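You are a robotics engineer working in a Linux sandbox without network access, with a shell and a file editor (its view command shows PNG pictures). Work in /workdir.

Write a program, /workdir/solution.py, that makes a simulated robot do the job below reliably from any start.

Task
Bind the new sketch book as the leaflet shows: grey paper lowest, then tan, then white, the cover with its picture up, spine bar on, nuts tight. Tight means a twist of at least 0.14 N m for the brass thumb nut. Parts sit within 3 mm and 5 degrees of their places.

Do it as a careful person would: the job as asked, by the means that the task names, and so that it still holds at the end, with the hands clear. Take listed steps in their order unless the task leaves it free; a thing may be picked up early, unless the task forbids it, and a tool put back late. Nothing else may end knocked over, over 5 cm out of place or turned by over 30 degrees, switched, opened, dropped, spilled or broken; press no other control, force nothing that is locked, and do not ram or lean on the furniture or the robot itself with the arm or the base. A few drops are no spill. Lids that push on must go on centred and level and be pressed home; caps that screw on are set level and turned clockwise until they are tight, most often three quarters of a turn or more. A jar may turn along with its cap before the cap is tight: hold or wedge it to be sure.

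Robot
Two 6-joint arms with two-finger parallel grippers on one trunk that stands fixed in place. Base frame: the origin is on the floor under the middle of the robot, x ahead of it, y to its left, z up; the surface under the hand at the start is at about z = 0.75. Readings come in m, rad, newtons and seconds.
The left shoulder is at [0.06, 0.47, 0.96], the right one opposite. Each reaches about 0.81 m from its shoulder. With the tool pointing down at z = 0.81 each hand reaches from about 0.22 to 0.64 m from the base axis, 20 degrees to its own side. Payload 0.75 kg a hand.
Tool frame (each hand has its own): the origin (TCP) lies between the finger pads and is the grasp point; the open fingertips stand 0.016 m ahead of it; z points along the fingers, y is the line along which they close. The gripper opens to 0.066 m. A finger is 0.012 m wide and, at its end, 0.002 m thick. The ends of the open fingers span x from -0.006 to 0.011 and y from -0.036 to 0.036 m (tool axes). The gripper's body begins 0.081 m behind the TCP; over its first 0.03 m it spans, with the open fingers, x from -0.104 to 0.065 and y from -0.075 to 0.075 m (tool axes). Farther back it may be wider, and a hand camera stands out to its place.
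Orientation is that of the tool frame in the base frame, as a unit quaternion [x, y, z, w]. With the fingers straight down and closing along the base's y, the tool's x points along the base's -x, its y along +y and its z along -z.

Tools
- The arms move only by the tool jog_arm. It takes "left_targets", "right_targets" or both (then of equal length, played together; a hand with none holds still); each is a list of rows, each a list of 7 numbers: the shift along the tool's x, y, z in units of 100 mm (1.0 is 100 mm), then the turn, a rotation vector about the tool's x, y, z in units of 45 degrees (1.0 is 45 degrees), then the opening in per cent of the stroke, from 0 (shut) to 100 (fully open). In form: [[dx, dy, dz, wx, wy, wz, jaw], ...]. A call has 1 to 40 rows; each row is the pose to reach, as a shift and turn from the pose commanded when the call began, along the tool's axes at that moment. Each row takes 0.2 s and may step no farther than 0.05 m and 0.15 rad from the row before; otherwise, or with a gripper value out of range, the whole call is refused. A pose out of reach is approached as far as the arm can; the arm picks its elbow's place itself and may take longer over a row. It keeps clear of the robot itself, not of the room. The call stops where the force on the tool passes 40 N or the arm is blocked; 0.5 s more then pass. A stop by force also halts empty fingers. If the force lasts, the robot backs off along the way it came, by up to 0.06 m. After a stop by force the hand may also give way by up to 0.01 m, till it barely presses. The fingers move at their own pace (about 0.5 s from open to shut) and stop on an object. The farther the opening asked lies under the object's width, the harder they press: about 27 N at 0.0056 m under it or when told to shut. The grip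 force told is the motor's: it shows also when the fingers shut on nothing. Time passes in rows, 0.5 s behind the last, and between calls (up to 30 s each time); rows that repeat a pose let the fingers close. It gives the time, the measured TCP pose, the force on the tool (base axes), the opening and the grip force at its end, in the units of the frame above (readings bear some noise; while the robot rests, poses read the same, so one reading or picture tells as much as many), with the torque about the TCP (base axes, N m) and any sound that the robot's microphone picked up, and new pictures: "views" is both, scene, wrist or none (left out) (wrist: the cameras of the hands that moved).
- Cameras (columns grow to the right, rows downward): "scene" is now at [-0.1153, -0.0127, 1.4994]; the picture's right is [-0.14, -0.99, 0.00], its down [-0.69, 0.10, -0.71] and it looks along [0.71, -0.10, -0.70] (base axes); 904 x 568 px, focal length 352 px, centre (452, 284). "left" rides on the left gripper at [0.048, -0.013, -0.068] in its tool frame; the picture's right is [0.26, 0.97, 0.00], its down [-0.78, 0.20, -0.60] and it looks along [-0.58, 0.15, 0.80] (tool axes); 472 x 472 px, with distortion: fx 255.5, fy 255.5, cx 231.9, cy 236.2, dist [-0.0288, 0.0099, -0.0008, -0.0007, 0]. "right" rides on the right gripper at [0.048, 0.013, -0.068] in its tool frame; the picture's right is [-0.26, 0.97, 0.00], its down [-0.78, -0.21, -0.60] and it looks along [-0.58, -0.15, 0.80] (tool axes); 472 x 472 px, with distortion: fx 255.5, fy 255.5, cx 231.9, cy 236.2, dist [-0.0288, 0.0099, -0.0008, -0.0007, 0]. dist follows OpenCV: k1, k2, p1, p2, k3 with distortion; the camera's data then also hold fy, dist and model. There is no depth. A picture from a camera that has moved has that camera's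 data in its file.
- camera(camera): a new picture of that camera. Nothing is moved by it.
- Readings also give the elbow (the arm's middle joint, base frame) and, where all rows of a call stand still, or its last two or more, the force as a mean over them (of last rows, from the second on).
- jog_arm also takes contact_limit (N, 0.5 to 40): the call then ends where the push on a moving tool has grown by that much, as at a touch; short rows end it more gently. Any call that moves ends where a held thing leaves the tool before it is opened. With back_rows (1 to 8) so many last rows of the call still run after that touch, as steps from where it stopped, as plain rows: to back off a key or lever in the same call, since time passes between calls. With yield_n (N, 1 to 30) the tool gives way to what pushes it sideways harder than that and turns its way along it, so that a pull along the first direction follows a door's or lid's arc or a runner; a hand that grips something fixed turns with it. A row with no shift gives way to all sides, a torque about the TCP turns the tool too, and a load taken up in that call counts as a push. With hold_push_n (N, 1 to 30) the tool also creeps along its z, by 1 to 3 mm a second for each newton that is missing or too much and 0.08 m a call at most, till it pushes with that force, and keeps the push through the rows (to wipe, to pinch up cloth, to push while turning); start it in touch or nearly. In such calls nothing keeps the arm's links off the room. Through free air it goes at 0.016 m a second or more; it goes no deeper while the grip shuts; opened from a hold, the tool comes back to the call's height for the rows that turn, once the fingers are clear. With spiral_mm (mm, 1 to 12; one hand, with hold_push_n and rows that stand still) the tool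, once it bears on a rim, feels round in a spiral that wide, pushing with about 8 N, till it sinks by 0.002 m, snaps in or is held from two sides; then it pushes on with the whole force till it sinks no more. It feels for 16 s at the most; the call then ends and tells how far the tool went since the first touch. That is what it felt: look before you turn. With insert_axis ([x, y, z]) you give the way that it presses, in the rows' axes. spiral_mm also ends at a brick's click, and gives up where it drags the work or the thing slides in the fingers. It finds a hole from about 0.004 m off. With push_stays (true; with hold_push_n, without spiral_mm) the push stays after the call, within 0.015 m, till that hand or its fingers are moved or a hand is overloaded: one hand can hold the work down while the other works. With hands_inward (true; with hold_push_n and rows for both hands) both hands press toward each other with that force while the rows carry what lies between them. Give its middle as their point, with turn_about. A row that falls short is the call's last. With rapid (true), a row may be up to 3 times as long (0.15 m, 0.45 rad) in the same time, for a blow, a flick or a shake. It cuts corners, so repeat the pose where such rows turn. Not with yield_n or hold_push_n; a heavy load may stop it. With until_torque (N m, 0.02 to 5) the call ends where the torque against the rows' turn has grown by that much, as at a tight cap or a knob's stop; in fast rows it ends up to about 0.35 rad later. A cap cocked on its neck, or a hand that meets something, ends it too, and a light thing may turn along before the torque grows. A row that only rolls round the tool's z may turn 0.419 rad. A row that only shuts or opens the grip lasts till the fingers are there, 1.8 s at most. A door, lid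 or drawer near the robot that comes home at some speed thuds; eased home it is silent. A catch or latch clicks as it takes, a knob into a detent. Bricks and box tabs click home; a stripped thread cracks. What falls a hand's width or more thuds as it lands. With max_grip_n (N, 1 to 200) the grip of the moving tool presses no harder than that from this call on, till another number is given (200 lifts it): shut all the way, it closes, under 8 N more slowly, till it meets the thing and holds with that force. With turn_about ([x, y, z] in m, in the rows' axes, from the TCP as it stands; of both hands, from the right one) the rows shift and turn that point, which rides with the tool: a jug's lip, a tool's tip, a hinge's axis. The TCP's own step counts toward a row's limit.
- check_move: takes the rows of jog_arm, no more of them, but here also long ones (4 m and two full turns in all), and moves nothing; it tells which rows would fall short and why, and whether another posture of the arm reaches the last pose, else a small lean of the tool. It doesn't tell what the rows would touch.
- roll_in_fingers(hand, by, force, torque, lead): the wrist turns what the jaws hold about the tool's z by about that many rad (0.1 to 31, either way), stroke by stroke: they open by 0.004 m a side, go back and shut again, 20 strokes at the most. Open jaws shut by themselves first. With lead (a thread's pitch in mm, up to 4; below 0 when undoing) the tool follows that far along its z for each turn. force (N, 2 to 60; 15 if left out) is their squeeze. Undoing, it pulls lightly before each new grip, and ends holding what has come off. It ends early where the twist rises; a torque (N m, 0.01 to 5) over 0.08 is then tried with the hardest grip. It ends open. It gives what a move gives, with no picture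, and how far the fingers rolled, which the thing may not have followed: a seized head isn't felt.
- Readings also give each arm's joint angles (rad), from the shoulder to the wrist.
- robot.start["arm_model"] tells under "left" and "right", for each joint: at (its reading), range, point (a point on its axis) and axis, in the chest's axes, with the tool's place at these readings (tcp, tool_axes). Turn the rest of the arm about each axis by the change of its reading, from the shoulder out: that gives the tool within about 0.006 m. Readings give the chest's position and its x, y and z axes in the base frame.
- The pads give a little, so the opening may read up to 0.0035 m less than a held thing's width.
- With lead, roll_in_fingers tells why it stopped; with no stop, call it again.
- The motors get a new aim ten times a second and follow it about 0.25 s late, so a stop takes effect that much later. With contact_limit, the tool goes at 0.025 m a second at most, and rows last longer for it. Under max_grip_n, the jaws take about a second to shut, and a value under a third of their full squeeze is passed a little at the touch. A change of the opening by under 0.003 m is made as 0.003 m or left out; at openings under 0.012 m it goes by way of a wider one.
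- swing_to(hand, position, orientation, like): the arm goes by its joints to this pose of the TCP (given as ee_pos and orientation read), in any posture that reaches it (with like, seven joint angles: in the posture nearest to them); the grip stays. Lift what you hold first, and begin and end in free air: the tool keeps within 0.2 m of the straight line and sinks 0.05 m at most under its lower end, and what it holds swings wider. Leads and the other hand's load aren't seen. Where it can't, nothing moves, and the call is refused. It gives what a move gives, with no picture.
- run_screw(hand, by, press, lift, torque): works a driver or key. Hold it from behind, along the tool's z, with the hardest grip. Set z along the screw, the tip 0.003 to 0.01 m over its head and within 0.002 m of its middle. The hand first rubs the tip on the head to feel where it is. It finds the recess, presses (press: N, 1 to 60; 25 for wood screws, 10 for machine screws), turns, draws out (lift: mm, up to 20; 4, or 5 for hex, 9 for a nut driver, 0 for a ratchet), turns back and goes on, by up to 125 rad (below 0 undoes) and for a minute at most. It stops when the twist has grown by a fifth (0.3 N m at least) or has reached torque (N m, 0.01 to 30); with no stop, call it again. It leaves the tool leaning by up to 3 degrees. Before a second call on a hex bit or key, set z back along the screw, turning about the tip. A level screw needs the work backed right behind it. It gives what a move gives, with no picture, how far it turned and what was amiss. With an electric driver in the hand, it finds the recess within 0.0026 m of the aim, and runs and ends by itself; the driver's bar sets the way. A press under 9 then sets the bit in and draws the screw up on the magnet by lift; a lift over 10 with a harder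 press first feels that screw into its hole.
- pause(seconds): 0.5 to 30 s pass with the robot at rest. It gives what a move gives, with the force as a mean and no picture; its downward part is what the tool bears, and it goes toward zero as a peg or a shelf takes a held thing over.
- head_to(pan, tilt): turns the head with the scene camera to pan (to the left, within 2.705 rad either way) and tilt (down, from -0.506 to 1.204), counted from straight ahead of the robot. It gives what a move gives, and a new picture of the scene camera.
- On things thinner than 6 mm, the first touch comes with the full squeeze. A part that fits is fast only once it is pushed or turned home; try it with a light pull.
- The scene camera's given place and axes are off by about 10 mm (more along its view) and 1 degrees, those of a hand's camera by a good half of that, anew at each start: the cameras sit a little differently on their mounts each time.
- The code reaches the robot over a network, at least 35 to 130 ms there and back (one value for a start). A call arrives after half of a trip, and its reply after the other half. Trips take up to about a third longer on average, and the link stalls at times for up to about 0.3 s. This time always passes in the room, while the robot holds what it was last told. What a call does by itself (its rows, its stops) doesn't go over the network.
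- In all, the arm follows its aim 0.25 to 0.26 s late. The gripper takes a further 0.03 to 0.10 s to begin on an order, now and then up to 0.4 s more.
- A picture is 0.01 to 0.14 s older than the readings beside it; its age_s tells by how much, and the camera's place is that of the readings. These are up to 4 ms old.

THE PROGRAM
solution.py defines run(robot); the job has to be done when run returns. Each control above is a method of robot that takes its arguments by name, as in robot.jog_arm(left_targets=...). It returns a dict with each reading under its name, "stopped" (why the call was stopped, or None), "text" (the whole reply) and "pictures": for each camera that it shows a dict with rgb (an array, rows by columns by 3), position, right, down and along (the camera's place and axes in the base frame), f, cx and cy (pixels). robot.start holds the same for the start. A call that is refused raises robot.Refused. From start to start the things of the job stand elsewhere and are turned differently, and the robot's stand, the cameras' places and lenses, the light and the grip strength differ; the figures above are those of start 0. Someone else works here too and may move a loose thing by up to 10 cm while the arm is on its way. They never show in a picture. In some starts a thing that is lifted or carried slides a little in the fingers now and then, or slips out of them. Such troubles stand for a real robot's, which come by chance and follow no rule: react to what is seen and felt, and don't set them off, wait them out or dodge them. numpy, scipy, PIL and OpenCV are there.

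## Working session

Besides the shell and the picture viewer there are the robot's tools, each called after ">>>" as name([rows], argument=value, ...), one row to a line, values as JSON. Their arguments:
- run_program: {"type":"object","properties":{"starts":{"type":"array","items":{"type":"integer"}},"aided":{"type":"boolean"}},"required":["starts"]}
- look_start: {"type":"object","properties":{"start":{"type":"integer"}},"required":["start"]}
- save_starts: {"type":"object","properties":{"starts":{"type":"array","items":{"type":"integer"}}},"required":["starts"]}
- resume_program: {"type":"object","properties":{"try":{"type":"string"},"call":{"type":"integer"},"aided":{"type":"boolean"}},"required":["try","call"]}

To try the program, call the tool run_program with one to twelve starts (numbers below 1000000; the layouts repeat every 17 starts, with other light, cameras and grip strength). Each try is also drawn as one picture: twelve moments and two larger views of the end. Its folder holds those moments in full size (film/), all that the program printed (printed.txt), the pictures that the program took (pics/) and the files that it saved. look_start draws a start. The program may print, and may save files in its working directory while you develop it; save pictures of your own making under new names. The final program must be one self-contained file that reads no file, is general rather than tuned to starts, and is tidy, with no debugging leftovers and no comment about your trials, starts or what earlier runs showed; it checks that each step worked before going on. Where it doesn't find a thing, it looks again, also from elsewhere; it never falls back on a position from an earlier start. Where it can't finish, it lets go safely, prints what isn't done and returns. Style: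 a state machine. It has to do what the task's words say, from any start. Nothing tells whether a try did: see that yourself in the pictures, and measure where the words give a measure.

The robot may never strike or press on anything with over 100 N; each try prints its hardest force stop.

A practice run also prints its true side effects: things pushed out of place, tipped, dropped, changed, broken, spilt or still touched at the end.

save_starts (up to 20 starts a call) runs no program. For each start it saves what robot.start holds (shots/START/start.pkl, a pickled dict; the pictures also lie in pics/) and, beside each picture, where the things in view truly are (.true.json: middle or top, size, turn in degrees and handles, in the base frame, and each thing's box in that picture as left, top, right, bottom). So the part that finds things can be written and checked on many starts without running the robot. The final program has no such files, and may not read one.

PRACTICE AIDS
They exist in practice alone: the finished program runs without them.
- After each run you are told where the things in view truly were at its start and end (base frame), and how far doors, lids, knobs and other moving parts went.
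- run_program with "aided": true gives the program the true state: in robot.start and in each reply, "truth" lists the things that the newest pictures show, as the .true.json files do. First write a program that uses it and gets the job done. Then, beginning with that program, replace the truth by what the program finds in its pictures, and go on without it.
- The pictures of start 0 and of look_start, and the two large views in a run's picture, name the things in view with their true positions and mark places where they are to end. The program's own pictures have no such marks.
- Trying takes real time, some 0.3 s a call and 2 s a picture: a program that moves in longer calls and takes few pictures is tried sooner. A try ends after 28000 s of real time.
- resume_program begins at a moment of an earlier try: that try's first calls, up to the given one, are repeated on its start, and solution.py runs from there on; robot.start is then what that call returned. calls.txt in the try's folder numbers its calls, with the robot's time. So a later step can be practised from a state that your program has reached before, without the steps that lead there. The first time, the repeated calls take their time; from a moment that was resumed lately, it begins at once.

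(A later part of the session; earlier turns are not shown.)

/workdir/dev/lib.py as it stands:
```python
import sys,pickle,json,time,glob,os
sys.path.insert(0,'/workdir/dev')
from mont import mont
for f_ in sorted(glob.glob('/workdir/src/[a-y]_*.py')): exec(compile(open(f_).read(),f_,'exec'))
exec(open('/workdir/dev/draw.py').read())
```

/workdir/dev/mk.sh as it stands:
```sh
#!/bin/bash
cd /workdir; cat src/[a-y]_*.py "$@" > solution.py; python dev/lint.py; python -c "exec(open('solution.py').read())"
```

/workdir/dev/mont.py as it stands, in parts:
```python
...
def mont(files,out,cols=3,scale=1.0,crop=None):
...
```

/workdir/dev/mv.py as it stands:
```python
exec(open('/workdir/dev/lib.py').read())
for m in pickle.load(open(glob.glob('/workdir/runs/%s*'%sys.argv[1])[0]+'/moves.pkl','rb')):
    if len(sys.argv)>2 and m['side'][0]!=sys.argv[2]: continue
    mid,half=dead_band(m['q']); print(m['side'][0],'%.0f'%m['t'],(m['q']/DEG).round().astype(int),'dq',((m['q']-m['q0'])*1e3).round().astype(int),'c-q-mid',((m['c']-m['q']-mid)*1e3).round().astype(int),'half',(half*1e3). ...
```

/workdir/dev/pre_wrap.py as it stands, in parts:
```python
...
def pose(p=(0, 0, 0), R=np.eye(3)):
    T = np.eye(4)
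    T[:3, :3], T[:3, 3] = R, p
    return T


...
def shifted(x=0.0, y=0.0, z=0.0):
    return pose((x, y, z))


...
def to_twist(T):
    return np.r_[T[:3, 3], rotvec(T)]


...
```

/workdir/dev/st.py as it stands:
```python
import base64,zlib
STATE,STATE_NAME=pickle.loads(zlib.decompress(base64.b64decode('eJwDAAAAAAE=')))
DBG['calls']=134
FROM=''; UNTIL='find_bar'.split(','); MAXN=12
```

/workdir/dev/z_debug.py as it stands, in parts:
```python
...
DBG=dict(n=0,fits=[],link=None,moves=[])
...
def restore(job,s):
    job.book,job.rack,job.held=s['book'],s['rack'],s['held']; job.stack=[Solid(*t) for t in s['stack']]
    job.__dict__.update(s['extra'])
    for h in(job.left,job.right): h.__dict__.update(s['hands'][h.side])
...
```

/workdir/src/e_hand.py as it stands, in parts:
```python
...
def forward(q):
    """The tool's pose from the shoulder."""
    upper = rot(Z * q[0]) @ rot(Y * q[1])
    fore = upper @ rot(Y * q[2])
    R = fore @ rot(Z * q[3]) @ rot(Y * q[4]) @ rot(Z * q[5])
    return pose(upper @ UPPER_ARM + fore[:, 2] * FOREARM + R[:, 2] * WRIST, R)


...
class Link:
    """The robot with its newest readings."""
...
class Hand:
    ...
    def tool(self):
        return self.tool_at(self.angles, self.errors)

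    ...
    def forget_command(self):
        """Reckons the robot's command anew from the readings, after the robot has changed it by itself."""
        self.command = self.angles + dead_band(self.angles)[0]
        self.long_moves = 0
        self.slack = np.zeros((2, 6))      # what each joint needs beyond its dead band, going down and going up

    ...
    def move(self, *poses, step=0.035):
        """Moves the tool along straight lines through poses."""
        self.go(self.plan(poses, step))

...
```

View /workdir/v/a.png

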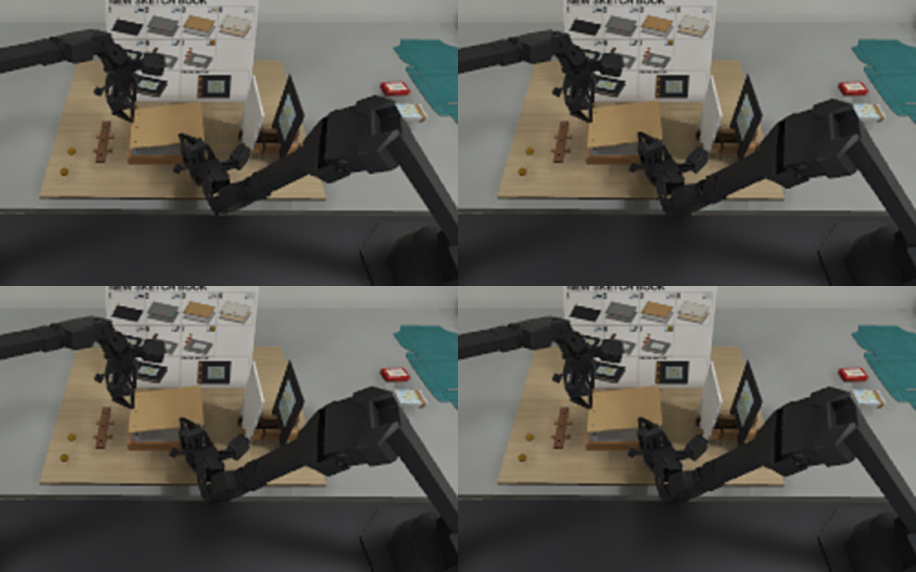

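```bash
cd /workdir && python dev/mv.py 059_start84 r | sed -n 12,75p
```

```text
r 46 [ 62   7 140  81 -54 -36] dq [-2  0 -2  2  0  0] c-q-mid [  0 -13  -9  -6  -6   6] half [13  5]
r 48 [ 62   0 138  88 -53 -48] dq [  -2 -125  -31  122   13 -206] c-q-mid [  6 -21 -11   6  -3  -4] half [13  5]
r 50 [  63  -19  109  119  -67 -103] dq [   9 -332 -505  540 -247 -959] c-q-mid [ -2 -14 -16   1  -1  -3] half [11  6]
r 54 [ 68  15 122  66 -50  13] dq [  89  602  210 -918  309 2021] c-q-mid [  3  20  13 -19 -11  18] half [16  5]
r 58 [ 68  34 121  44 -66  60] dq [   2  318  -11 -384 -288  813] c-q-mid [  6  21  -4  -6 -11  10] half [17  4]
r 60 [ 70  43 113  44 -70  65] dq [  31  162 -134   -7  -61   91] c-q-mid [ 5 17 -6  0 -8 13] half [18  4]
r 61 [ 70  44 113  43 -70  66] dq [  2  24 -11  -9 -14  22] c-q-mid [ 3 18 -4  2 -7  4] half [18  4]
r 62 [ 70  45 112  43 -71  67] dq [-2 11 -5  0 -4 11] c-q-mid [ 5 18 -5  5 -7 -2] half [18  4]
r 64 [ 70  44 112  43 -71  66] dq [  4  -7  -3   3 -12  -9] c-q-mid [ 1 25 -2  2  5  7] half [18  4]
r 66 [ 77  43 115  50 -75  66] dq [129 -16  50 124 -63   0] c-q-mid [  6 -20  15   2  -6  -4] half [18  4]
r 68 [ 79   9 115  67 -58 -12] dq [   31  -597     0   280   295 -1375] c-q-mid [  4 -17  -8   5   1  -8] half [16  5]
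r 71 [ 62 -33 147 105 -57 -77] dq [ -295  -745   566   675    19 -1121] c-q-mid [-12 -14  13   1  12 -11] half [8 5]
r 73 [ 61 -14 159  81 -54 -38] dq [ -14  340  200 -421   60  683] c-q-mid [ 0  9  9  1 -3 -8] half [9 5]
r 75 [ 50  -3 156  64 -50 -27] dq [-207  192  -57 -305   69  192] c-q-mid [ -5  10 -10   1   8  -5] half [11  4]
r 76 [ 49  -3 156  63 -50 -27] dq [-6  4 -2 -7  2  1] c-q-mid [  1   6 -11  12   6 -13] half [11  4]
r 76 [ 50  -3 155  64 -49 -27] dq [  4  -2  -5  11   5 -10] c-q-mid [  3 -14  -8   3   2  -5] half [11  4]
r 78 [ 50  -3 155  64 -49 -27] dq [ 5  0 -2  5  0  0] c-q-mid [ -2 -14  -6  -2   2  -5] half [11  4]
r 80 [ 50 -13 153  76 -45 -44] dq [  -5 -180  -38  202   68 -297] c-q-mid [ -1 -15 -10   3   5  -2] half [10  5]
r 82 [  49  -34  120  125  -58 -114] dq [   -2  -359  -568   861  -213 -1223] c-q-mid [  1   7 -17  -1 -13  -6] half [9 6]
r 86 [ 68  15 122  65 -50  14] dq [  330   852    28 -1041   131  2237] c-q-mid [ 4 23  1  2 -6 -1] half [16  5]
r 90 [ 70  35 118  50 -68  57] dq [  31  345  -61 -261 -321  744] c-q-mid [  7  19  -3  -6 -11  11] half [17  4]
r 92 [ 72  44 111  49 -72  63] dq [  25  159 -132  -18  -57  106] c-q-mid [  8  20 -12   7  -6  -1] half [18  4]
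r 93 [ 72  44 111  49 -72  63] dq [ 2  5 -7  0 -2  0] c-q-mid [ 8 18 -8  9 -4  0] half [18  4]
r 94 [ 72  45 110  49 -72  63] dq [ 0 18 -9  0 -4  6] c-q-mid [ 9 16 -5  7 -6  4] half [18  4]
r 95 [ 72  45 110  49 -72  63] dq [0 0 0 0 0 0] c-q-mid [ 10  31 -12   7 -11  13] half [18  4]
r 96 [ 72  45 110  49 -72  63] dq [ 0  0 -2  0 -1  0] c-q-mid [ 10  38 -11   7 -11  15] half [19  4]
r 98 [ 72  45 110  49 -72  63] dq [ 1  1 -2  0  0  0] c-q-mid [ 10  42 -10   7 -13  17] half [19  4]
r 99 [ 72  45 110  49 -72  63] dq [0 0 0 0 0 0] c-q-mid [ 11  46 -12   7 -15  20] half [19  4]
r 100 [ 72  45 110  50 -72  63] dq [2 0 0 4 0 5] c-q-mid [ 10  46 -13   3 -16  18] half [19  4]
r 101 [ 72  45 110  49 -72  64] dq [ 0  0 -1 -4 -4  5] c-q-mid [ 10  46 -12   2 -14  15] half [19  4]
r 102 [ 72  44 110  50 -72  62] dq [  0 -21   8   4   9 -23] c-q-mid [10  2  3  7 -7 18] half [18  4]
r 104 [ 72  44 110  50 -72  62] dq [ 2 -1  2  7  3  0] c-q-mid [  8  38   4   0 -10  21] half [18  4]
r 105 [ 72  44 110  50 -72  63] dq [ 0  0  2 -7  0  6] c-q-mid [  8  47   2   2 -19  21] half [18  4]
r 106 [ 72  44 111  50 -72  63] dq [-4  0  2  1  0  3] c-q-mid [  5  37   0   6 -17  18] half [18  4]
r 107 [ 72  44 110  50 -72  63] dq [ 0  0 -4  4 -3 -3] c-q-mid [  5  47 -10  -4 -19  22] half [18  4]
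r 108 [ 72  44 110  50 -72  63] dq [ 0  1 -2 -4 -4  3] c-q-mid [  5  35   9   0 -15  17] half [18  4]
r 109 [ 72  44 110  50 -72  63] dq [0 0 2 0 0 0] c-q-mid [ 5 35  8  0 -5 17] half [18  4]
r 110 [ 72  44 110  50 -72  63] dq [0 0 2 0 6 0] c-q-mid [  5  35   7   0 -10  17] half [18  4]
r 112 [ 72  44 110  49 -72  63] dq [ 0  0  0 -7 -6  7] c-q-mid [ 12  46 -12   6 -15  15] half [18  4]
r 113 [ 72  44 110  49 -72  63] dq [ 0  0 -2  2  0 -3] c-q-mid [ 12  40 -10   8 -15   8] half [18  4]
r 114 [ 72  44 111  50 -72  63] dq [ 2  2  4  4  0 -7] c-q-mid [10 33  4  7 -6 12] half [18  4]
r 115 [ 72  44 111  50 -72  63] dq [2 0 0 3 0 1] c-q-mid [  8  46 -16   4 -15  22] half [18  4]
r 116 [ 72  44 110  50 -72  63] dq [ 0  0 -4 -5 -1  4] c-q-mid [  8  46 -14   3 -15  18] half [18  4]
r 117 [ 72  44 110  50 -72  63] dq [ 0  0  2  9  3 -7] c-q-mid [ 2 46  5  1 -8 14] half [18  4]
r 119 [ 73  45 108  55 -74  59] dq [ 24   4 -39  90 -33 -53] c-q-mid [  8  46 -11   6 -14  20] half [19  4]
r 120 [ 73  45 108  56 -74  59] dq [ 0  1 -1  6 -2  0] c-q-mid [  8  46 -11   3 -12  22] half [19  4]
r 121 [ 73  45 108  56 -74  59] dq [ 0  2 -2  0  0  0] c-q-mid [  8  46  -9   3 -12  23] half [19  4]
r 122 [ 73  45 108  56 -74  60] dq [0 2 0 0 0 2] c-q-mid [  8  43   6   3 -12  22] half [19  4]
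r 124 [ 73  45 108  56 -74  60] dq [0 2 0 1 0 0] c-q-mid [  8  42   7  -2 -12  23] half [19  4]
r 125 [ 73  45 108  55 -74  60] dq [ 0  1  3 -5 -2  5] c-q-mid [ 8 39  6  3 -3 18] half [19  4]
r 126 [ 73  45 108  56 -74  60] dq [0 0 2 4 2 0] c-q-mid [ 8 41  4  4 -6 20] half [19  4]
r 127 [ 73  45 108  56 -74  60] dq [ 0  0 -5  5  2 -3] c-q-mid [ 8 43 -9 -1 -8 23] half [19  4]
r 128 [ 73  45 108  56 -74  60] dq [-1  0  2 -4 -2  3] c-q-mid [  1  43   7  -4 -13  21] half [19  4]
r 129 [ 74  45 108  56 -74  60] dq [ 5  0  1  2  4 -5] c-q-mid [ 6 40  6 -6 -7 25] half [19  4]
r 131 [ 73  45 108  56 -74  60] dq [-2  0  0 -3  0  4] c-q-mid [ -1  40   6  -2 -16  20] half [19  4]
r 132 [ 73  45 108  55 -74  60] dq [-3  2 -1 -4 -2  1] c-q-mid [  2  45 -14   1 -16  23] half [19  4]
r 133 [ 73  45 108  56 -74  60] dq [ 0  0 -4  5 -5  0] c-q-mid [  2  42 -10   0 -11  21] half [19  4]
r 134 [ 73  45 108  56 -74  60] dq [3 0 5 0 1 0] c-q-mid [ 6 41  5 -5 -5 20] half [19  4]
r 135 [ 73  45 108  55 -74  60] dq [-3  0 -3 -7  0  2] c-q-mid [  1  42 -11   2  -5  19] half [19  4]
r 136 [ 73  45 108  55 -74  60] dq [-4  0  3  0  6  2] c-q-mid [  5  39   5   6 -11  17] half [19  4]
r 138 [ 73  45 108  55 -74  60] dq [ 2  2 -3  0 -4  2] c-q-mid [  9  43 -13   6 -13  15] half [19  4]
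r 139 [ 73  37 110  57 -70  53] dq [   3 -143   37   37   63 -121] c-q-mid [  6 -10   8  -3 -12  36] half [18  5]
r 142 [ 72  19 118  70 -60  12] dq [ -29 -314  143  216  178 -717] c-q-mid [ -4  -1  20 -16  -2  29] half [16  5]
r 146 [ 72  36 116  55 -72  54] dq [   5  291  -35 -249 -206  721] c-q-mid [  6  40  -9  -2 -12  24] half [18  4]
```

```bash
cd /workdir && ls runs/059_start84 | grep -v "^v[0-9]" | head -30; ls runs/059_start84 | grep -c state; sed -n 60,75p runs/059_start84/calls.txt; grep -n "save_state\|debug_stop" src/*.py; cat dev/embed.py
```

```text
calls.txt
film
film.png
fits.pkl
log.txt
moves.pkl
pics
printed.txt
solution.py
state000.pkl
state008.pkl
state020.pkl
state022.pkl
state032.pkl
state033.pkl
state036.pkl
state043.pkl
state046.pkl
state047.pkl
state056.pkl
state057.pkl
state060.pkl
state1075.pkl
state1077.pkl
state1080.pkl
state1160.pkl
state1162.pkl
state1165.pkl
state1245.pkl
state1247.pkl
89
60 89.9 s jog_arm
61 90.0 s camera
62 91.9 s jog_arm
63 92.0 s camera
64 93.0 s jog_arm
65 93.2 s camera
66 94.2 s jog_arm
67 94.3 s camera
68 95.4 s jog_arm
69 95.5 s camera
70 96.5 s jog_arm
71 96.7 s camera
72 97.7 s jog_arm
73 97.8 s camera
74 98.9 s jog_arm
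75 99.0 s camera
src/h_job.py:55:            say('==', state.__name__); save_state(self, state.__name__)
src/h_job.py:63:            if state is None or debug_stop(state):
# embed.py RUN CALL -> dev/st.py
import sys,glob,base64,zlib
d=sorted(glob.glob('/workdir/runs/%s*'%sys.argv[1]))[0]; n=int(sys.argv[2])
open('/workdir/dev/st.py','w').write("import base64,zlib\nSTATE,STATE_NAME=pickle.loads(zlib.decompress(base64.b64decode(%r)))\nDBG['calls']=%d\n"%(base64.b64encode(zlib.compress(open(d+'/state%03d.pkl'%n,'rb').read())).decode(),n))
```

```bash
cd /workdir && cat > dev/x12.py <<'E'
def run(robot):
    job=Job(robot); DBG['link']=job.link; restore(job,STATE)
    h=job.right
    call=Link.call
    def c(self,name,**kw):
        r=call(self,name,**kw)
        if name=='jog_arm': print(r['text'][:330].replace('\n',' | '))
        return r
    Link.call=c
    print(h.angles/DEG, 'reading pose', job.link.now['right_ee_pos'])
    for rows in ([[0,0.1,0,0,0,0,0]],[[0,-0.1,0,0,0,0,0]],[[0,0.3,0,0,0,0,0]],[[0,-0.3,0,0,0,0,0]]):
        print(rows, robot.check_move(right_targets=rows)['text'][:500])
    print('tool y in base', h.tool[:3,1])
    for k in range(3):
        h.move(shifted(z=-0.004)@h.tool,step=0.01)
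E
python dev/embed.py 059_start84 60; dev/mk.sh dev/z_debug.py dev/st.py dev/x12.py | tail -1
```

```text
(no output)
```

>>> resume_program(try="059_start84", call=66)

```text
start 84: the program ran to its end; ended at 97 s after 7 calls; force stops 0; side effects: sb tan is still touched; picture: runs/060_start84/film.png
truly, at the start (base frame, m): back cover with posts middle [0.425, 0.005, 0.804], turned -90.0 degrees; grey paper block middle [0.415, -0.245, 0.86], turned 162.0 degrees; tan paper block middle [0.415, -0.335, 0.86], turned 139.0 degrees; white paper block middle [0.415, -0.2, 0.86], turned 147.0 degrees; front cover with daisies middle [0.415, -0.288, 0.863], turned 90.0 degrees; spine bar middle [0.415, 0.18, 0.776], turned -90.0 degrees; brass thumb nut middle [0.386, 0.263, 0.769], turned 30.0 degrees; brass thumb nut middle [0.544, 0.106, 0.769], turned 160.0 degrees; brass thumb nut middle [0.322, 0.269, 0.769], turned 11.0 degrees; binding drawing board middle [0.515, -0.03, 0.773], turned -90.0 degrees; leaflet middle [0.672, -0.03, 0.895], turned -90.0 degrees
truly, at the end (base frame, m): back cover with posts middle [0.425, 0.005, 0.804], turned -90.0 degrees; grey paper block middle [0.424, 0.007, 0.792], turned -90.0 degrees; tan paper block middle [0.426, 0.01, 0.835], turned -90.0 degrees; white paper block middle [0.415, -0.2, 0.86], turned 174.0 degrees; front cover with daisies middle [0.415, -0.288, 0.863], turned 90.0 degrees; spine bar middle [0.415, 0.18, 0.776], turned -90.0 degrees; brass thumb nut middle [0.386, 0.263, 0.769], turned 30.0 degrees; brass thumb nut middle [0.544, 0.106, 0.769], turned 160.0 degrees; brass thumb nut middle [0.322, 0.269, 0.769], turned 11.0 degrees; binding drawing board middle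 [0.515, -0.03, 0.773], turned -90.0 degrees; leaflet middle [0.672, -0.03, 0.895], turned -90.0 degrees
[ 71.6197  45.321  110.0079  49.389  -72.0208  63.0254] reading pose [0.3604, -0.0233, 0.8521]
[[0, 0.1, 0, 0, 0, 0, 0]] every row is in reach
[[0, -0.1, 0, 0, 0, 0, 0]] right hand would fall short: row 1 (row 1: the arm would meet the robot's body; short by 0.01 m and 0.0 rad; no clear posture reaches the last pose from here; it does with the tool turned by [-0.105, 0.227, -0.035] rad about the base axes)
[[0, 0.3, 0, 0, 0, 0, 0]] every row is in reach
[[0, -0.3, 0, 0, 0, 0, 0]] right hand would fall short: row 1 (row 1: the arm would meet the robot's body; short by 0.029 m and 0.0 rad; no clear posture reaches the last pose from here; it does with the tool turned by [-0.105, 0.227, -0.035] rad about the base axes)
tool y in base [-0.0095  0.1724  0.985 ]
time_s: 95.4 | left_ee_pos: [0.432, 0.0969, 0.8924] | left_orientation: [0.71, 0.695, -0.091, 0.072] | left_wrist_force: [-0.3, -0.1, 1.8] | left_torque: [0.07, 0.06, 0.01] | left_grip_width: 0.066 | left_finger_force: 0.0 | left_joint angles: [0.714, 0.581, 0.0, 1.299, 0.211, 1.141, -0.956] | left_elbow: [0.222, 0.3301, 1.178] | right_ee_pos: [0
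time_s: 96.2 | left_ee_pos: [0.432, 0.0969, 0.8924] | left_orientation: [0.71, 0.695, -0.091, 0.071] | left_wrist_force: [0.2, -0.2, -0.3] | left_torque: [0.04, 0.03, -0.06] | left_grip_width: 0.066 | left_finger_force: 0.0 | left_joint angles: [0.714, 0.581, 0.0, 1.299, 0.211, 1.141, -0.956] | left_elbow: [0.222, 0.3301, 1.178] | right_ee_pos: [
time_s: 97.1 | left_ee_pos: [0.432, 0.0969, 0.8923] | left_orientation: [0.71, 0.695, -0.091, 0.071] | left_wrist_force: [0.8, 0.3, 0.9] | left_torque: [0.04, 0.01, 0.0] | left_grip_width: 0.066 | left_finger_force: 0.1 | left_joint angles: [0.714, 0.581, 0.0, 1.299, 0.211, 1.141, -0.956] | left_elbow: [0.222, 0.3301, 1.178] | right_ee_pos: [0.36
```

```bash
cd /workdir && cat > dev/x12.py <<'E'
def run(robot):
    job=Job(robot); DBG['link']=job.link; restore(job,STATE)
    h=job.right
    h.forget_command()
    r=robot.jog_arm(right_targets=[[0,-0.05,0,0,0,0,0],[0,-0.1,0,0,0,0,0]])
    print(list(r.keys())); print(r['stopped']); print(r['text'][-900:])
    r=robot.jog_arm(right_targets=[[0,0.1,0,0,0,0,0]]); job.link.now.update(r); h.forget_command()
    C=h.shoulder@forward(h.command)
    print('command',C[:3,3],'wrist',C[:3,3]-C[:3,2]*WRIST)
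    def ok(T):
        t=to_twist(inv(C)@T)*np.repeat([10,4/math.pi],3)
        return robot.check_move(right_targets=[[*map(float,t),0]])['text']
    for dx,dy,ry,rx,rz in [(0,0,0,0,0),(0.02,0,0,0,0),(0.04,0,0,0,0),(0.06,0,0,0,0),(-0.02,0,0,0,0),(0,-0.1,0,0,0),(0,0.05,0,0,0),(0,0,3,0,0),(0,0,0,-4,0),(0,0,0,0,15),(0,0,0,0,-15)]:
        T=pose(C[:3,3]+[dx,dy,0],rot(np.array([rx,ry,rz])*DEG)@C[:3,:3])
        lo,hi=-0.06,0.04
        for _ in range(6):
            m=(lo+hi)/2
            if 'every row' in ok(shifted(z=m)@T): hi=m
            else: lo=m
        U=shifted(z=hi)@T
        print((dx,dy,ry,rx,rz),'dz %.1f'%(hi*1000),'tcp',U[:3,3],'wrist',U[:3,3]-U[:3,2]*WRIST,ok(shifted(z=lo)@T)[40:100])
E
dev/mk.sh dev/z_debug.py dev/st.py dev/x12.py | tail -1
```

```text
(no output)
```

>>> resume_program(try="059_start84", call=66)

```text
start 84: the program ran to its end; ended at 104 s after 79 calls; force stops 0; side effects: sb tan is still touched; picture: runs/061_start84/film.png
truly, at the start (base frame, m): back cover with posts middle [0.425, 0.005, 0.804], turned -90.0 degrees; grey paper block middle [0.415, -0.245, 0.86], turned 162.0 degrees; tan paper block middle [0.415, -0.335, 0.86], turned 139.0 degrees; white paper block middle [0.415, -0.2, 0.86], turned 147.0 degrees; front cover with daisies middle [0.415, -0.288, 0.863], turned 90.0 degrees; spine bar middle [0.415, 0.18, 0.776], turned -90.0 degrees; brass thumb nut middle [0.386, 0.263, 0.769], turned 30.0 degrees; brass thumb nut middle [0.544, 0.106, 0.769], turned 160.0 degrees; brass thumb nut middle [0.322, 0.269, 0.769], turned 11.0 degrees; binding drawing board middle [0.515, -0.03, 0.773], turned -90.0 degrees; leaflet middle [0.672, -0.03, 0.895], turned -90.0 degrees
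truly, at the end (base frame, m): back cover with posts middle [0.425, 0.005, 0.804], turned -90.0 degrees; grey paper block middle [0.424, 0.007, 0.792], turned -90.0 degrees; tan paper block middle [0.425, 0.009, 0.834], turned -90.0 degrees; white paper block middle [0.415, -0.2, 0.86], turned 174.0 degrees; front cover with daisies middle [0.415, -0.288, 0.863], turned 90.0 degrees; spine bar middle [0.415, 0.18, 0.776], turned -90.0 degrees; brass thumb nut middle [0.386, 0.263, 0.769], turned 30.0 degrees; brass thumb nut middle [0.544, 0.106, 0.769], turned 160.0 degrees; brass thumb nut middle [0.322, 0.269, 0.769], turned 11.0 degrees; binding drawing board middle [0.515, -0.03, 0.773], turned -90.0 degrees; leaflet middle [0.672, -0.03, 0.895], turned -90.0 degrees
rce: [-0.3, -0.1, 1.8]
left_torque: [0.07, 0.07, 0.01]
left_grip_width: 0.066
left_finger_force: 0.0
left_joint angles: [0.714, 0.581, 0.0, 1.299, 0.211, 1.141, -0.956]
left_elbow: [0.222, 0.3301, 1.178]
right_ee_pos: [0.3604, -0.0231, 0.8521]
right_orientation: [0.337, 0.63, 0.562, 0.417]
right_wrist_force: [-0.8, -5.0, 3.7]
right_torque: [-0.1, 0.23, 0.06]
right_grip_width: 0.0042
right_finger_force: 33.0
right_joint angles: [1.25, 0.791, 0.0, 1.92, 0.862, -1.257, 1.1]
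right_elbow: [0.14, -0.2281, 1.1289]
right hand out of reach, approached as far as the arm can: row 1 (row 1: the arm would meet the robot's body; short by 0.005 m and 0.0 rad)
right joints allow a turn about the tool's z of: [1.92, -4.014]
chest position: [-0.0, 0.0002, 0.96]
chest axes: [[1.0, 0.0, 0.0], [0.0, 1.0, 0.0], [0.0, 0.0, 1.0]]
head pan, tilt: [0.0, 0.901]
command [ 0.3614 -0.0201  0.8646] wrist [ 0.1807 -0.1054  0.8657]
(0, 0, 0, 0, 0) dz -11.6 tcp [ 0.3614 -0.0201  0.8531] wrist [ 0.1807 -0.1054  0.8541] 1: the arm would meet the robot's body; short by 0.003 m and
(0.02, 0, 0, 0, 0) dz -25.6 tcp [ 0.3814 -0.0201  0.839 ] wrist [ 0.2007 -0.1054  0.8401] 1: the arm would meet the robot's body; short by 0.004 m and
(0.04, 0, 0, 0, 0) dz -53.8 tcp [ 0.4014 -0.0201  0.8109] wrist [ 0.2207 -0.1054  0.812 ] 1: the arm would meet the robot's body; short by 0.038 m and
(0.06, 0, 0, 0, 0) dz -58.4 tcp [ 0.4214 -0.0201  0.8062] wrist [ 0.2407 -0.1054  0.8073] 
(-0.02, 0, 0, 0, 0) dz -11.6 tcp [ 0.3414 -0.0201  0.8531] wrist [ 0.1607 -0.1054  0.8541] 1: the arm would meet the robot's body; short by 0.006 m and
(0, -0.1, 0, 0, 0) dz -14.7 tcp [ 0.3614 -0.1201  0.8499] wrist [ 0.1807 -0.2054  0.851 ] 1: the arm would meet the robot's body; short by 0.011 m and
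(0, 0.05, 0, 0, 0) dz -8.4 tcp [0.3614 0.0299 0.8562] wrist [ 0.1807 -0.0554  0.8573] 1: the arm would meet the robot's body; short by 0.005 m and
(0, 0, 3, 0, 0) dz -20.9 tcp [ 0.3614 -0.0201  0.8437] wrist [ 0.181  -0.1054  0.8542] 1: the arm would meet the robot's body; short by 0.006 m and
(0, 0, 0, -4, 0) dz -17.8 tcp [ 0.3614 -0.0201  0.8468] wrist [ 0.1807 -0.1051  0.8538] 1: the arm would meet the robot's body; short by 0.005 m and
(0, 0, 0, 0, 15) dz -27.2 tcp [ 0.3614 -0.0201  0.8374] wrist [ 0.209  -0.1492  0.8385] 1: the arm would meet the robot's body; short by 0.008 m and
(0, 0, 0, 0, -15) dz -10.0 tcp [ 0.3614 -0.0201  0.8546] wrist [ 0.1648 -0.0557  0.8557] 1: the arm would meet the robot's body; short by 0.003 m and
```

```bash
cd /workdir && python - <<'E'
import glob,re,os
from collections import Counter
tot=Counter()
for d in sorted(glob.glob('runs/0[3-5]*')):
    p=d+'/printed.txt'
    if not os.path.exists(p): continue
    t=open(p).read()
    ev=[l[:110] for l in t.split('\n') if re.search('left the tool|left the fingers',l) and re.search('right arm|paper|cover',l)]
    if ev: print(d,ev[:3])
print()
n=Counter();sl=Counter()
for d in sorted(glob.glob('runs/0[3-5]*')):
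    p=d+'/log.txt'
    if not os.path.exists(p): continue
    L=[l for l in open(p) if not l.startswith('    fit')]
    if not any('== study_rack' in l for l in L): continue
    k=0; st=''
    for l in L:
        if '==' in l: st=l.split('== ')[1].strip()
        if ' colour ' in l: k+=1
        m=re.search(r'in hand \[(\S+) (\S+) (\S+) \| (\S+) (\S+) (\S+)\]',l)
        if m and st=='bring_plate':
            v=[float(x) for x in m.groups()]; n[k]+=1
            if abs(v[5])>2.5: sl[k]+=1; print(d[5:],k,v,end='; ')
print(); print(n,sl)
E
```

```text
runs/043_start33 ['take_plate: the right arm was stopped: stopped in row 4 (right hand): the held thing left the tool; the comman', 'give_up: the right arm was stopped: stopped in row 27 (right hand): the held thing left the tool; the commande']
runs/045_start11 ['carry_plate: the right arm was stopped: stopped in row 12 (right hand): the held thing left the tool; the comm']
runs/052_start63 ['regrip_plate: the right arm was stopped: stopped in row 19 (right hand): the held thing left the tool; the com']
runs/058_start82 ['carry_plate: the right arm was stopped: stopped in row 10 (right hand): the held thing left the tool; the comm']
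runs/058_start83 ['take_plate: the right arm was stopped: stopped in row 7 (right hand): the held thing left the tool; the comman', 'bring_plate: the front cover has left the fingers']

035_start2 0 [-7.4, 1.2, -1.7, 0.3, 0.9, 3.8]; 042_start20 0 [-6.8, 2.6, -4.8, -0.7, 0.5, 3.4]; 042_start22 0 [-7.5, 3.3, -2.8, 0.1, 0.7, 4.5]; 042_start25 0 [-4.5, -1.1, -4.5, -0.5, 0.2, 2.7]; 043_start19 0 [-15.3, 26.1, -1.2, -0.8, -0.1, -4.5]; 043_start30 0 [-2.6, -1.5, -4.9, -1.4, -1.8, 2.7]; 043_start33 0 [-7.0, 0.9, -1.9, -0.1, 0.1, 3.8]; 043_start33 0 [-18.3, 27.7, -2.2, -0.0, 0.3, -2.7]; 043_start33 0 [17.0, -51.3, 13.4, 3.8, -1.0, 9.1]; 043_start33 0 [21.4, -27.4, -1.9, -0.1, 2.8, -7.2]; 043_start33 0 [18.5, -41.7, -3.8, -0.8, 0.8, 9.2]; 045_start2 3 [-7.7, 4.5, -1.8, -0.2, 0.1, 2.7]; 045_start3 0 [-7.2, 2.4, -2.9, -0.2, -0.0, 4.2]; 045_start3 1 [-5.4, 0.4, -0.9, 0.3, -0.0, 3.1]; 045_start3 2 [-8.3, 1.6, -3.2, -0.4, -1.4, 3.8]; 045_start3 2 [-9.0, 6.6, 0.9, 0.1, 1.2, 4.4]; 045_start3 3 [-10.4, 2.8, -2.6, -0.2, -0.0, 4.6]; 050_start43 0 [-5.4, 0.9, -0.6, -0.1, 0.0, 2.7]; 050_start48 0 [-5.9, -0.4, -0.4, -0.0, -0.2, 3.3]; 050_start51 1 [-6.2, 2.6, -2.4, -0.2, 0.0, 3.0]; 050_start51 2 [-6.7, 0.8, -1.2, -0.3, 0.1, 3.4]; 050_start53 0 [-5.0, 1.9, -0.8, -0.0, 0.3, 2.7]; 051_start53 1 [-8.3, 2.1, 0.5, 0.3, 0.0, 4.4]; 052_start53 1 [-13.2, 20.3, -0.3, 0.5, 0.8, -3.0]; 052_start53 2 [-5.3, 1.4, 0.4, 0.3, 0.7, 3.4]; 052_start55 0 [-6.1, 2.1, -2.0, -0.3, 0.2, 3.2]; 052_start61 2 [-7.9, 0.8, -0.6, -0.0, 0.2, 3.6]; 052_start62 1 [-4.7, 2.3, -1.5, -0.5, 0.4, 3.2]; 052_start63 3 [-6.9, 2.1, 0.1, 0.0, -0.1, 3.3]; 053_start51 2 [-7.3, 4.2, -2.1, -0.3, 0.0, 3.7]; 053_start63 0 [-6.1, 1.6, -0.3, -0.1, -0.2, 3.8]; 053_start65 2 [-11.6, 3.8, -4.2, -0.1, -0.1, 7.2]; 053_start66 1 [-8.0, 3.7, 1.1, 0.7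, 0.2, 5.1]; 057_start70 3 [-8.7, 2.8, 0.6, -0.4, 0.1, 3.7]; 057_start72 0 [-6.3, 1.9, -0.2, -0.0, -0.3, 3.1]; 057_start75 2 [-15.1, 25.6, -0.2, 0.3, -0.3, -4.2]; 057_start80 3 [-6.4, 2.8, -2.7, -0.3, 0.4, 2.8]; 059_start82 0 [-17.8, 19.8, -2.0, -0.1, -0.3, -5.3]; 059_start84 1 [-7.8, 3.0, -2.7, -0.2, 0.2, 3.7]; 059_start84 1 [-14.5, 9.1, -0.5, -0.1, -0.0, 6.2]; 
Counter({0: 196, 1: 83, 2: 71, 3: 67, 4: 12, 5: 6}) Counter({0: 19, 1: 8, 2: 8, 3: 5})
```

```bash
cd /workdir && awk '$2>455 && $2<530' runs/058_start87/calls.txt | awk '{printf "%s:%s:%s ",$1,$2,substr($4,1,1)}'; echo; ls runs/058_start87/pics | sed -n 200,300p | grep png | tr '\n' ' '; cat dev/mont.py
```

```text
347:456.7:j 348:458.1:j 349:458.1:c 350:460.1:j 351:464.6:j 352:466.0:j 353:466.0:c 354:469.3:j 355:472.0:j 356:473.4:j 357:473.4:c 358:474.7:j 359:474.7:c 360:475.9:j 361:476.8:j 362:477.6:j 363:478.3:j 364:479.7:j 365:479.7:c 366:481.6:j 367:483.3:j 368:483.4:c 369:485.1:j 370:486.0:j 371:486.1:c 372:487.5:j 373:487.5:c 374:488.6:j 375:488.6:c 376:490.0:j 377:490.1:c 378:491.3:j 379:491.3:c 380:492.4:j 381:492.5:c 382:493.6:j 383:493.6:c 384:494.8:j 385:494.8:c 386:495.9:j 387:496.0:c 388:497.1:j 389:497.2:c 390:498.3:j 391:498.3:c 392:499.5:j 393:499.5:c 394:500.7:j 395:500.7:c 396:501.8:j 397:501.9:c 398:503.0:j 399:503.1:c 400:504.2:j 401:504.2:c 402:505.4:j 403:505.4:c 404:506.6:j 405:506.6:c 406:508.1:j 407:510.2:j 408:511.6:j 409:511.6:c 410:513.3:j 411:514.8:j 412:515.6:j 413:516.9:j 414:517.0:c 415:518.7:j 416:520.2:j 417:520.9:j 418:522.3:j 419:522.3:c 420:523.7:j 421:525.2:j 422:526.7:j 423:527.5:j 424:528.8:j 425:528.9:c 
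396_left.png 400_left.png 402_left.png 408_left.png 412_left.png 415_left.png 417_left.png 419_left.png 421_left.png 423_left.png 425_left.png 427_left.png 429_left.png 431_left.png 433_left.png 435_left.png 437_left.png 439_left.png 441_left.png 443_left.png 445_left.png 447_left.png 449_left.png 454_left.png 459_left.png 464_left.png 470_left.png 475_left.png 482_left.png 488_left.png 494_left.png 499_left.png 505_left.png 511_left.png 518_left.png 521_left.png 525_left.png 529_left.png 532_left.png 534_left.png 537_left.png 541_left.png 544_left.png 547_left.png 549_left.png 552_left.png 556_left.png 559_left.png 561_left.png 563_left.png 565_left.png import sys,cv2,numpy as np,os
def mont(files,out,cols=3,scale=1.0,crop=None):
    ims=[]
    for f in files:
        im=cv2.imread(f) if isinstance(f,str) else f
        if crop: im=im[crop[1]:crop[3],crop[0]:crop[2]]
        im=cv2.resize(im,None,fx=scale,fy=scale,interpolation=cv2.INTER_CUBIC)
        if isinstance(f,str): cv2.putText(im,os.path.basename(f),(3,14),0,0.5,(255,0,255),1)
        ims.append(im)
    H=max(i.shape[0] for i in ims);W=max(i.shape[1] for i in ims)
    ims=[cv2.copyMakeBorder(i,0,H-i.shape[0],0,W-i.shape[1],0) for i in ims]
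    while len(ims)%cols: ims.append(ims[0]*0)
    cv2.imwrite(out,np.vstack([np.hstack(ims[i:i+cols]) for i in range(0,len(ims),cols)]))
if __name__=='__main__':
    mont(sys.argv[4:],sys.argv[1],int(sys.argv[2]),float(sys.argv[3]))
```

```bash
cd /workdir && python - <<'E'
import sys; sys.path.insert(0,'dev')
from mont import mont
d='runs/058_start87/pics/'
mont([d+'%d_left.png'%n for n in (402,408,412,415,417,419,421,427,435,443,449,454)],'v/a.png',4,0.95,(70,100,410,440))
E
```

```text
(no output)
```

View /workdir/v/a.png

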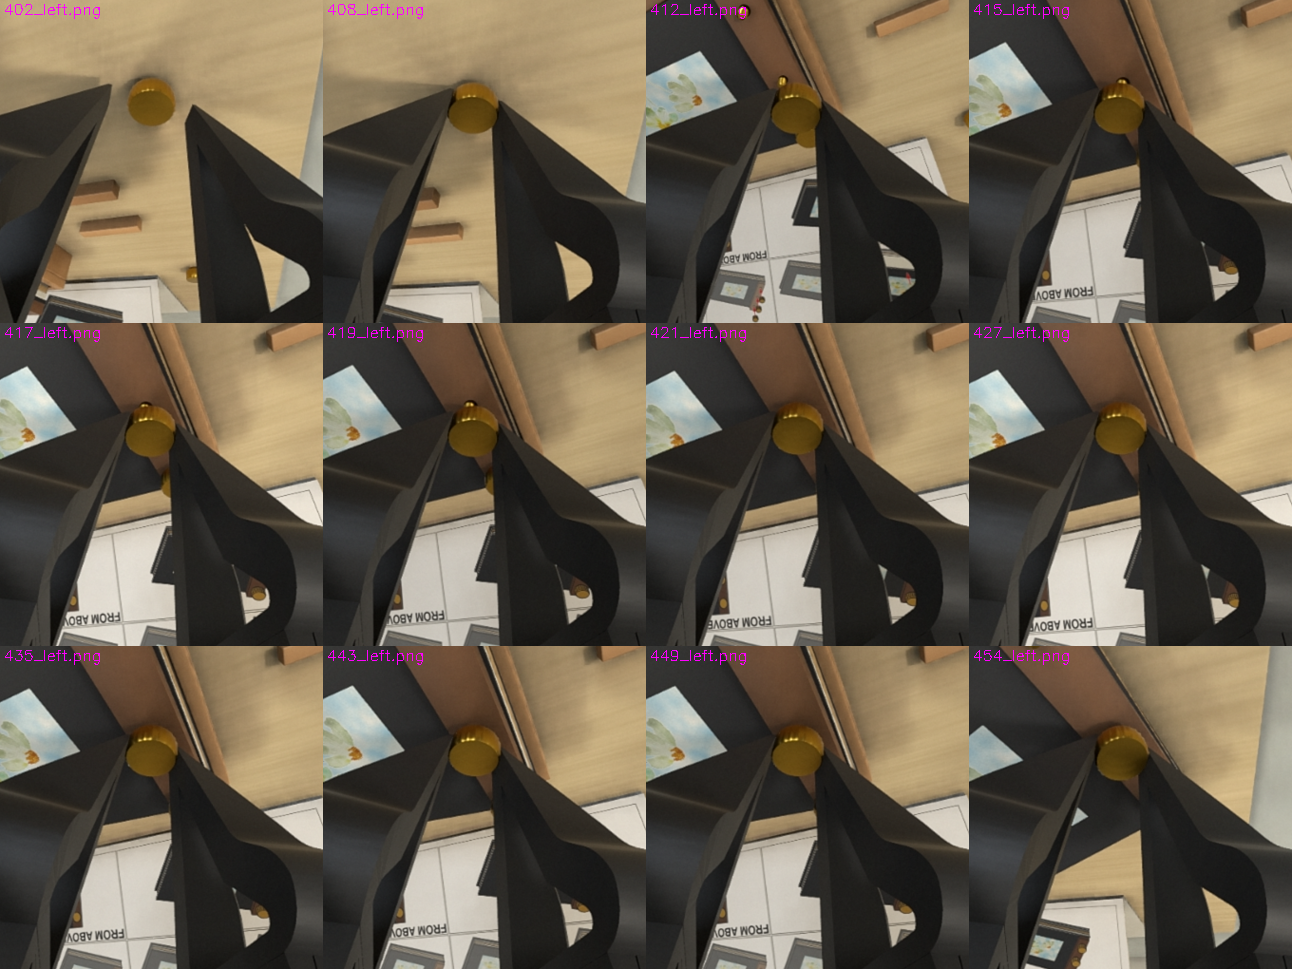

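```bash
cd /workdir && cat runs/058_start87/pics/421_left.json | head -40 | tr -d ' \n'; echo; cat dev/draw.py; cat dev/seats2.py | head -40; sed -n '/def watch_held_nut/,/---- states: screwing/p' src/h_job.py
```

```text
{"position":[0.4752,0.1125,0.9028],"right":[0.3938,0.9179,-0.0476],"down":[0.6895,-0.2608,0.6756],"along":[0.6078,-0.2989,-0.7357],"f":255.5,"cx":231.9,"cy":236.2,"fy":255.5,"dist":[-0.0288,0.0099,-0.0008,-0.0007,0],"model":"radial","age_s":0.03}
np.set_printoptions(precision=4,suppress=True,linewidth=170)
def drawv(v,sets,s=1.5,g=0.8,label=''):
    im=cv2.resize((255*(v.rgb[:,:,::-1]/255.)**g).astype(np.uint8),None,fx=s,fy=s,interpolation=cv2.INTER_CUBIC)
    for uv,col in sets:
        for p in uv:
            if np.all(np.abs(p)<5000): cv2.circle(im,(int((p[0]+.5)*s*16-8),int((p[1]+.5)*s*16-8)),12,col,-1,cv2.LINE_AA,4)
    cv2.putText(im,label,(3,14),0,0.5,(255,0,255),1)
    return im
def overlay(v,T,model,others=(),spacing=5):
    e=Edges(v,T,model,others,spacing)
    if len(e.points)==0: return []
    f,st=e.measure(T,2); ok=(np.abs(e.misfit(T,f))<.9)&(st>5); uv=v.project(apply(T,e.points))
    return [(uv[ok],(0,255,0)),(uv[~ok],(0,0,255))]
def tw(T):
    t=to_twist(T); return '[%s mm %s deg]'%(' '.join('%.1f'%x for x in t[:3]*1000),' '.join('%.1f'%x for x in t[3:]/DEG))
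import sys,warnings; warnings.simplefilter('ignore')
sys.argv=['x','03','04','050']; exec(open('dev/seats.py').read().split("if __name__")[0])
R=[r for r in rows if r['turn'] and len(r['truth'])>=2]
print(len(R), sorted({r['run'][:3] for r in R}))
for r in sorted(R,key=lambda r:-(r['turn'][0][2]-r['low'][0][2]))[:22]:
    print(r['run'],r['call'],'low',r['low'][0],'shut',r['shut'][0][:3],'turned',r['turn'][0][:3],' '.join('%d'%round(x[0][2]*1000-800) for x in r['truth'][:7]),len(r['turn']))
a=np.array([[r['low'][0][2],r['shut'][0][2]-r['low'][0][2],r['turn'][0][2]-r['shut'][0][2]] for r in R]); print(a.mean(0),a.std(0))
for k in ('low','shut','turn'):
    a=np.array([x[:2] for r in R for x in r[k][:2] if x[3]<3]); print(k,a.mean(0).round(2),a.std(0).round(2),np.abs(a).max(0))
    def watch_held_nut(self):
        """A picture and the held nut's pose in it. It may have slid in the fingers."""
        hand = self.left
        if not hand.holds(NUT_WIDTH):
            raise Trouble("the nut has left the fingers")
        view = self.bearings(hand, 400, placed(hand.tool @ inv(self.held), NUT))
        guess = hand.tool @ inv(self.held)
        fit = find(view, NUT, self.scenery(), guess, spread([0.0015, 0.0015, 0.001], 0), 300, 3)
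        say('   slid', tw(inv(guess) @ fit.place), round(fit.share, 2))
        if fit.share < 0.55:
            sigma = adjoint(self.held) @ spread([0.003, 0.0005, 0.003], [2, 12, 0])
            wide = find(view, NUT, self.scenery(), guess, sigma, 3000, 3)
            say('   slid wide', tw(inv(guess) @ wide.place), round(wide.share, 2))
            fit = wide if wide.share > fit.share + 0.15 else fit
        if fit.share < 0.4:
            raise Trouble("the nut isn't seen in the fingers")
        self.held = inv(fit.place) @ hand.tool
        return view, fit.place

    def seat_nut(self):
        """Steers the nut onto the tip of its post. A picture tells its miss best across the line of sight."""
        hand, aim, presses = self.left, 0.008, 0
        view, nut = self.watch_held_nut()
        self.find_posts(view, placed(nut, NUT))
        hand.move(self.on_post(self.post, ON_TIP_Z + HOVER) @ self.held, step=0.015)
        for _ in range(18):
            hand.move(self.on_post(self.post, ON_TIP_Z + aim) @ self.held, step=0.008)
            view, nut = self.watch_held_nut()
            miss, sight = (nut - self.on_post(self.post, ON_TIP_Z))[:3, 3], unit((nut - view.pose)[:3, 3])
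            say('nut-post', (miss * 1000).round(1), 'aim', aim * 1000, self.link.now['left_wrist_force'], 'across %.1f along %.1f' % (norm(np.cross(miss, sight)) * 1000, miss @ sight * 1000))
            presses += aim < 0
            if aim < 0 and (math.hypot(norm(np.cross(miss, sight)), miss @ sight / 2)
                            < min(0.0015 + 0.0001 * presses, 0.0022)):
                self.heights[self.post], self.held = ON_TIP_Z, None
                self.leave_nut()
                return self.turn_nut
            stuck = aim < 0 and presses % 3 == 0
            aim = -0.002 if not stuck and norm(miss[:2]) < (0.004 if miss[2] < 0.003 else 0.0015) else 0.008
        raise Trouble("the nut doesn't go onto its post")

    # ---- states: screwing a nut down
```

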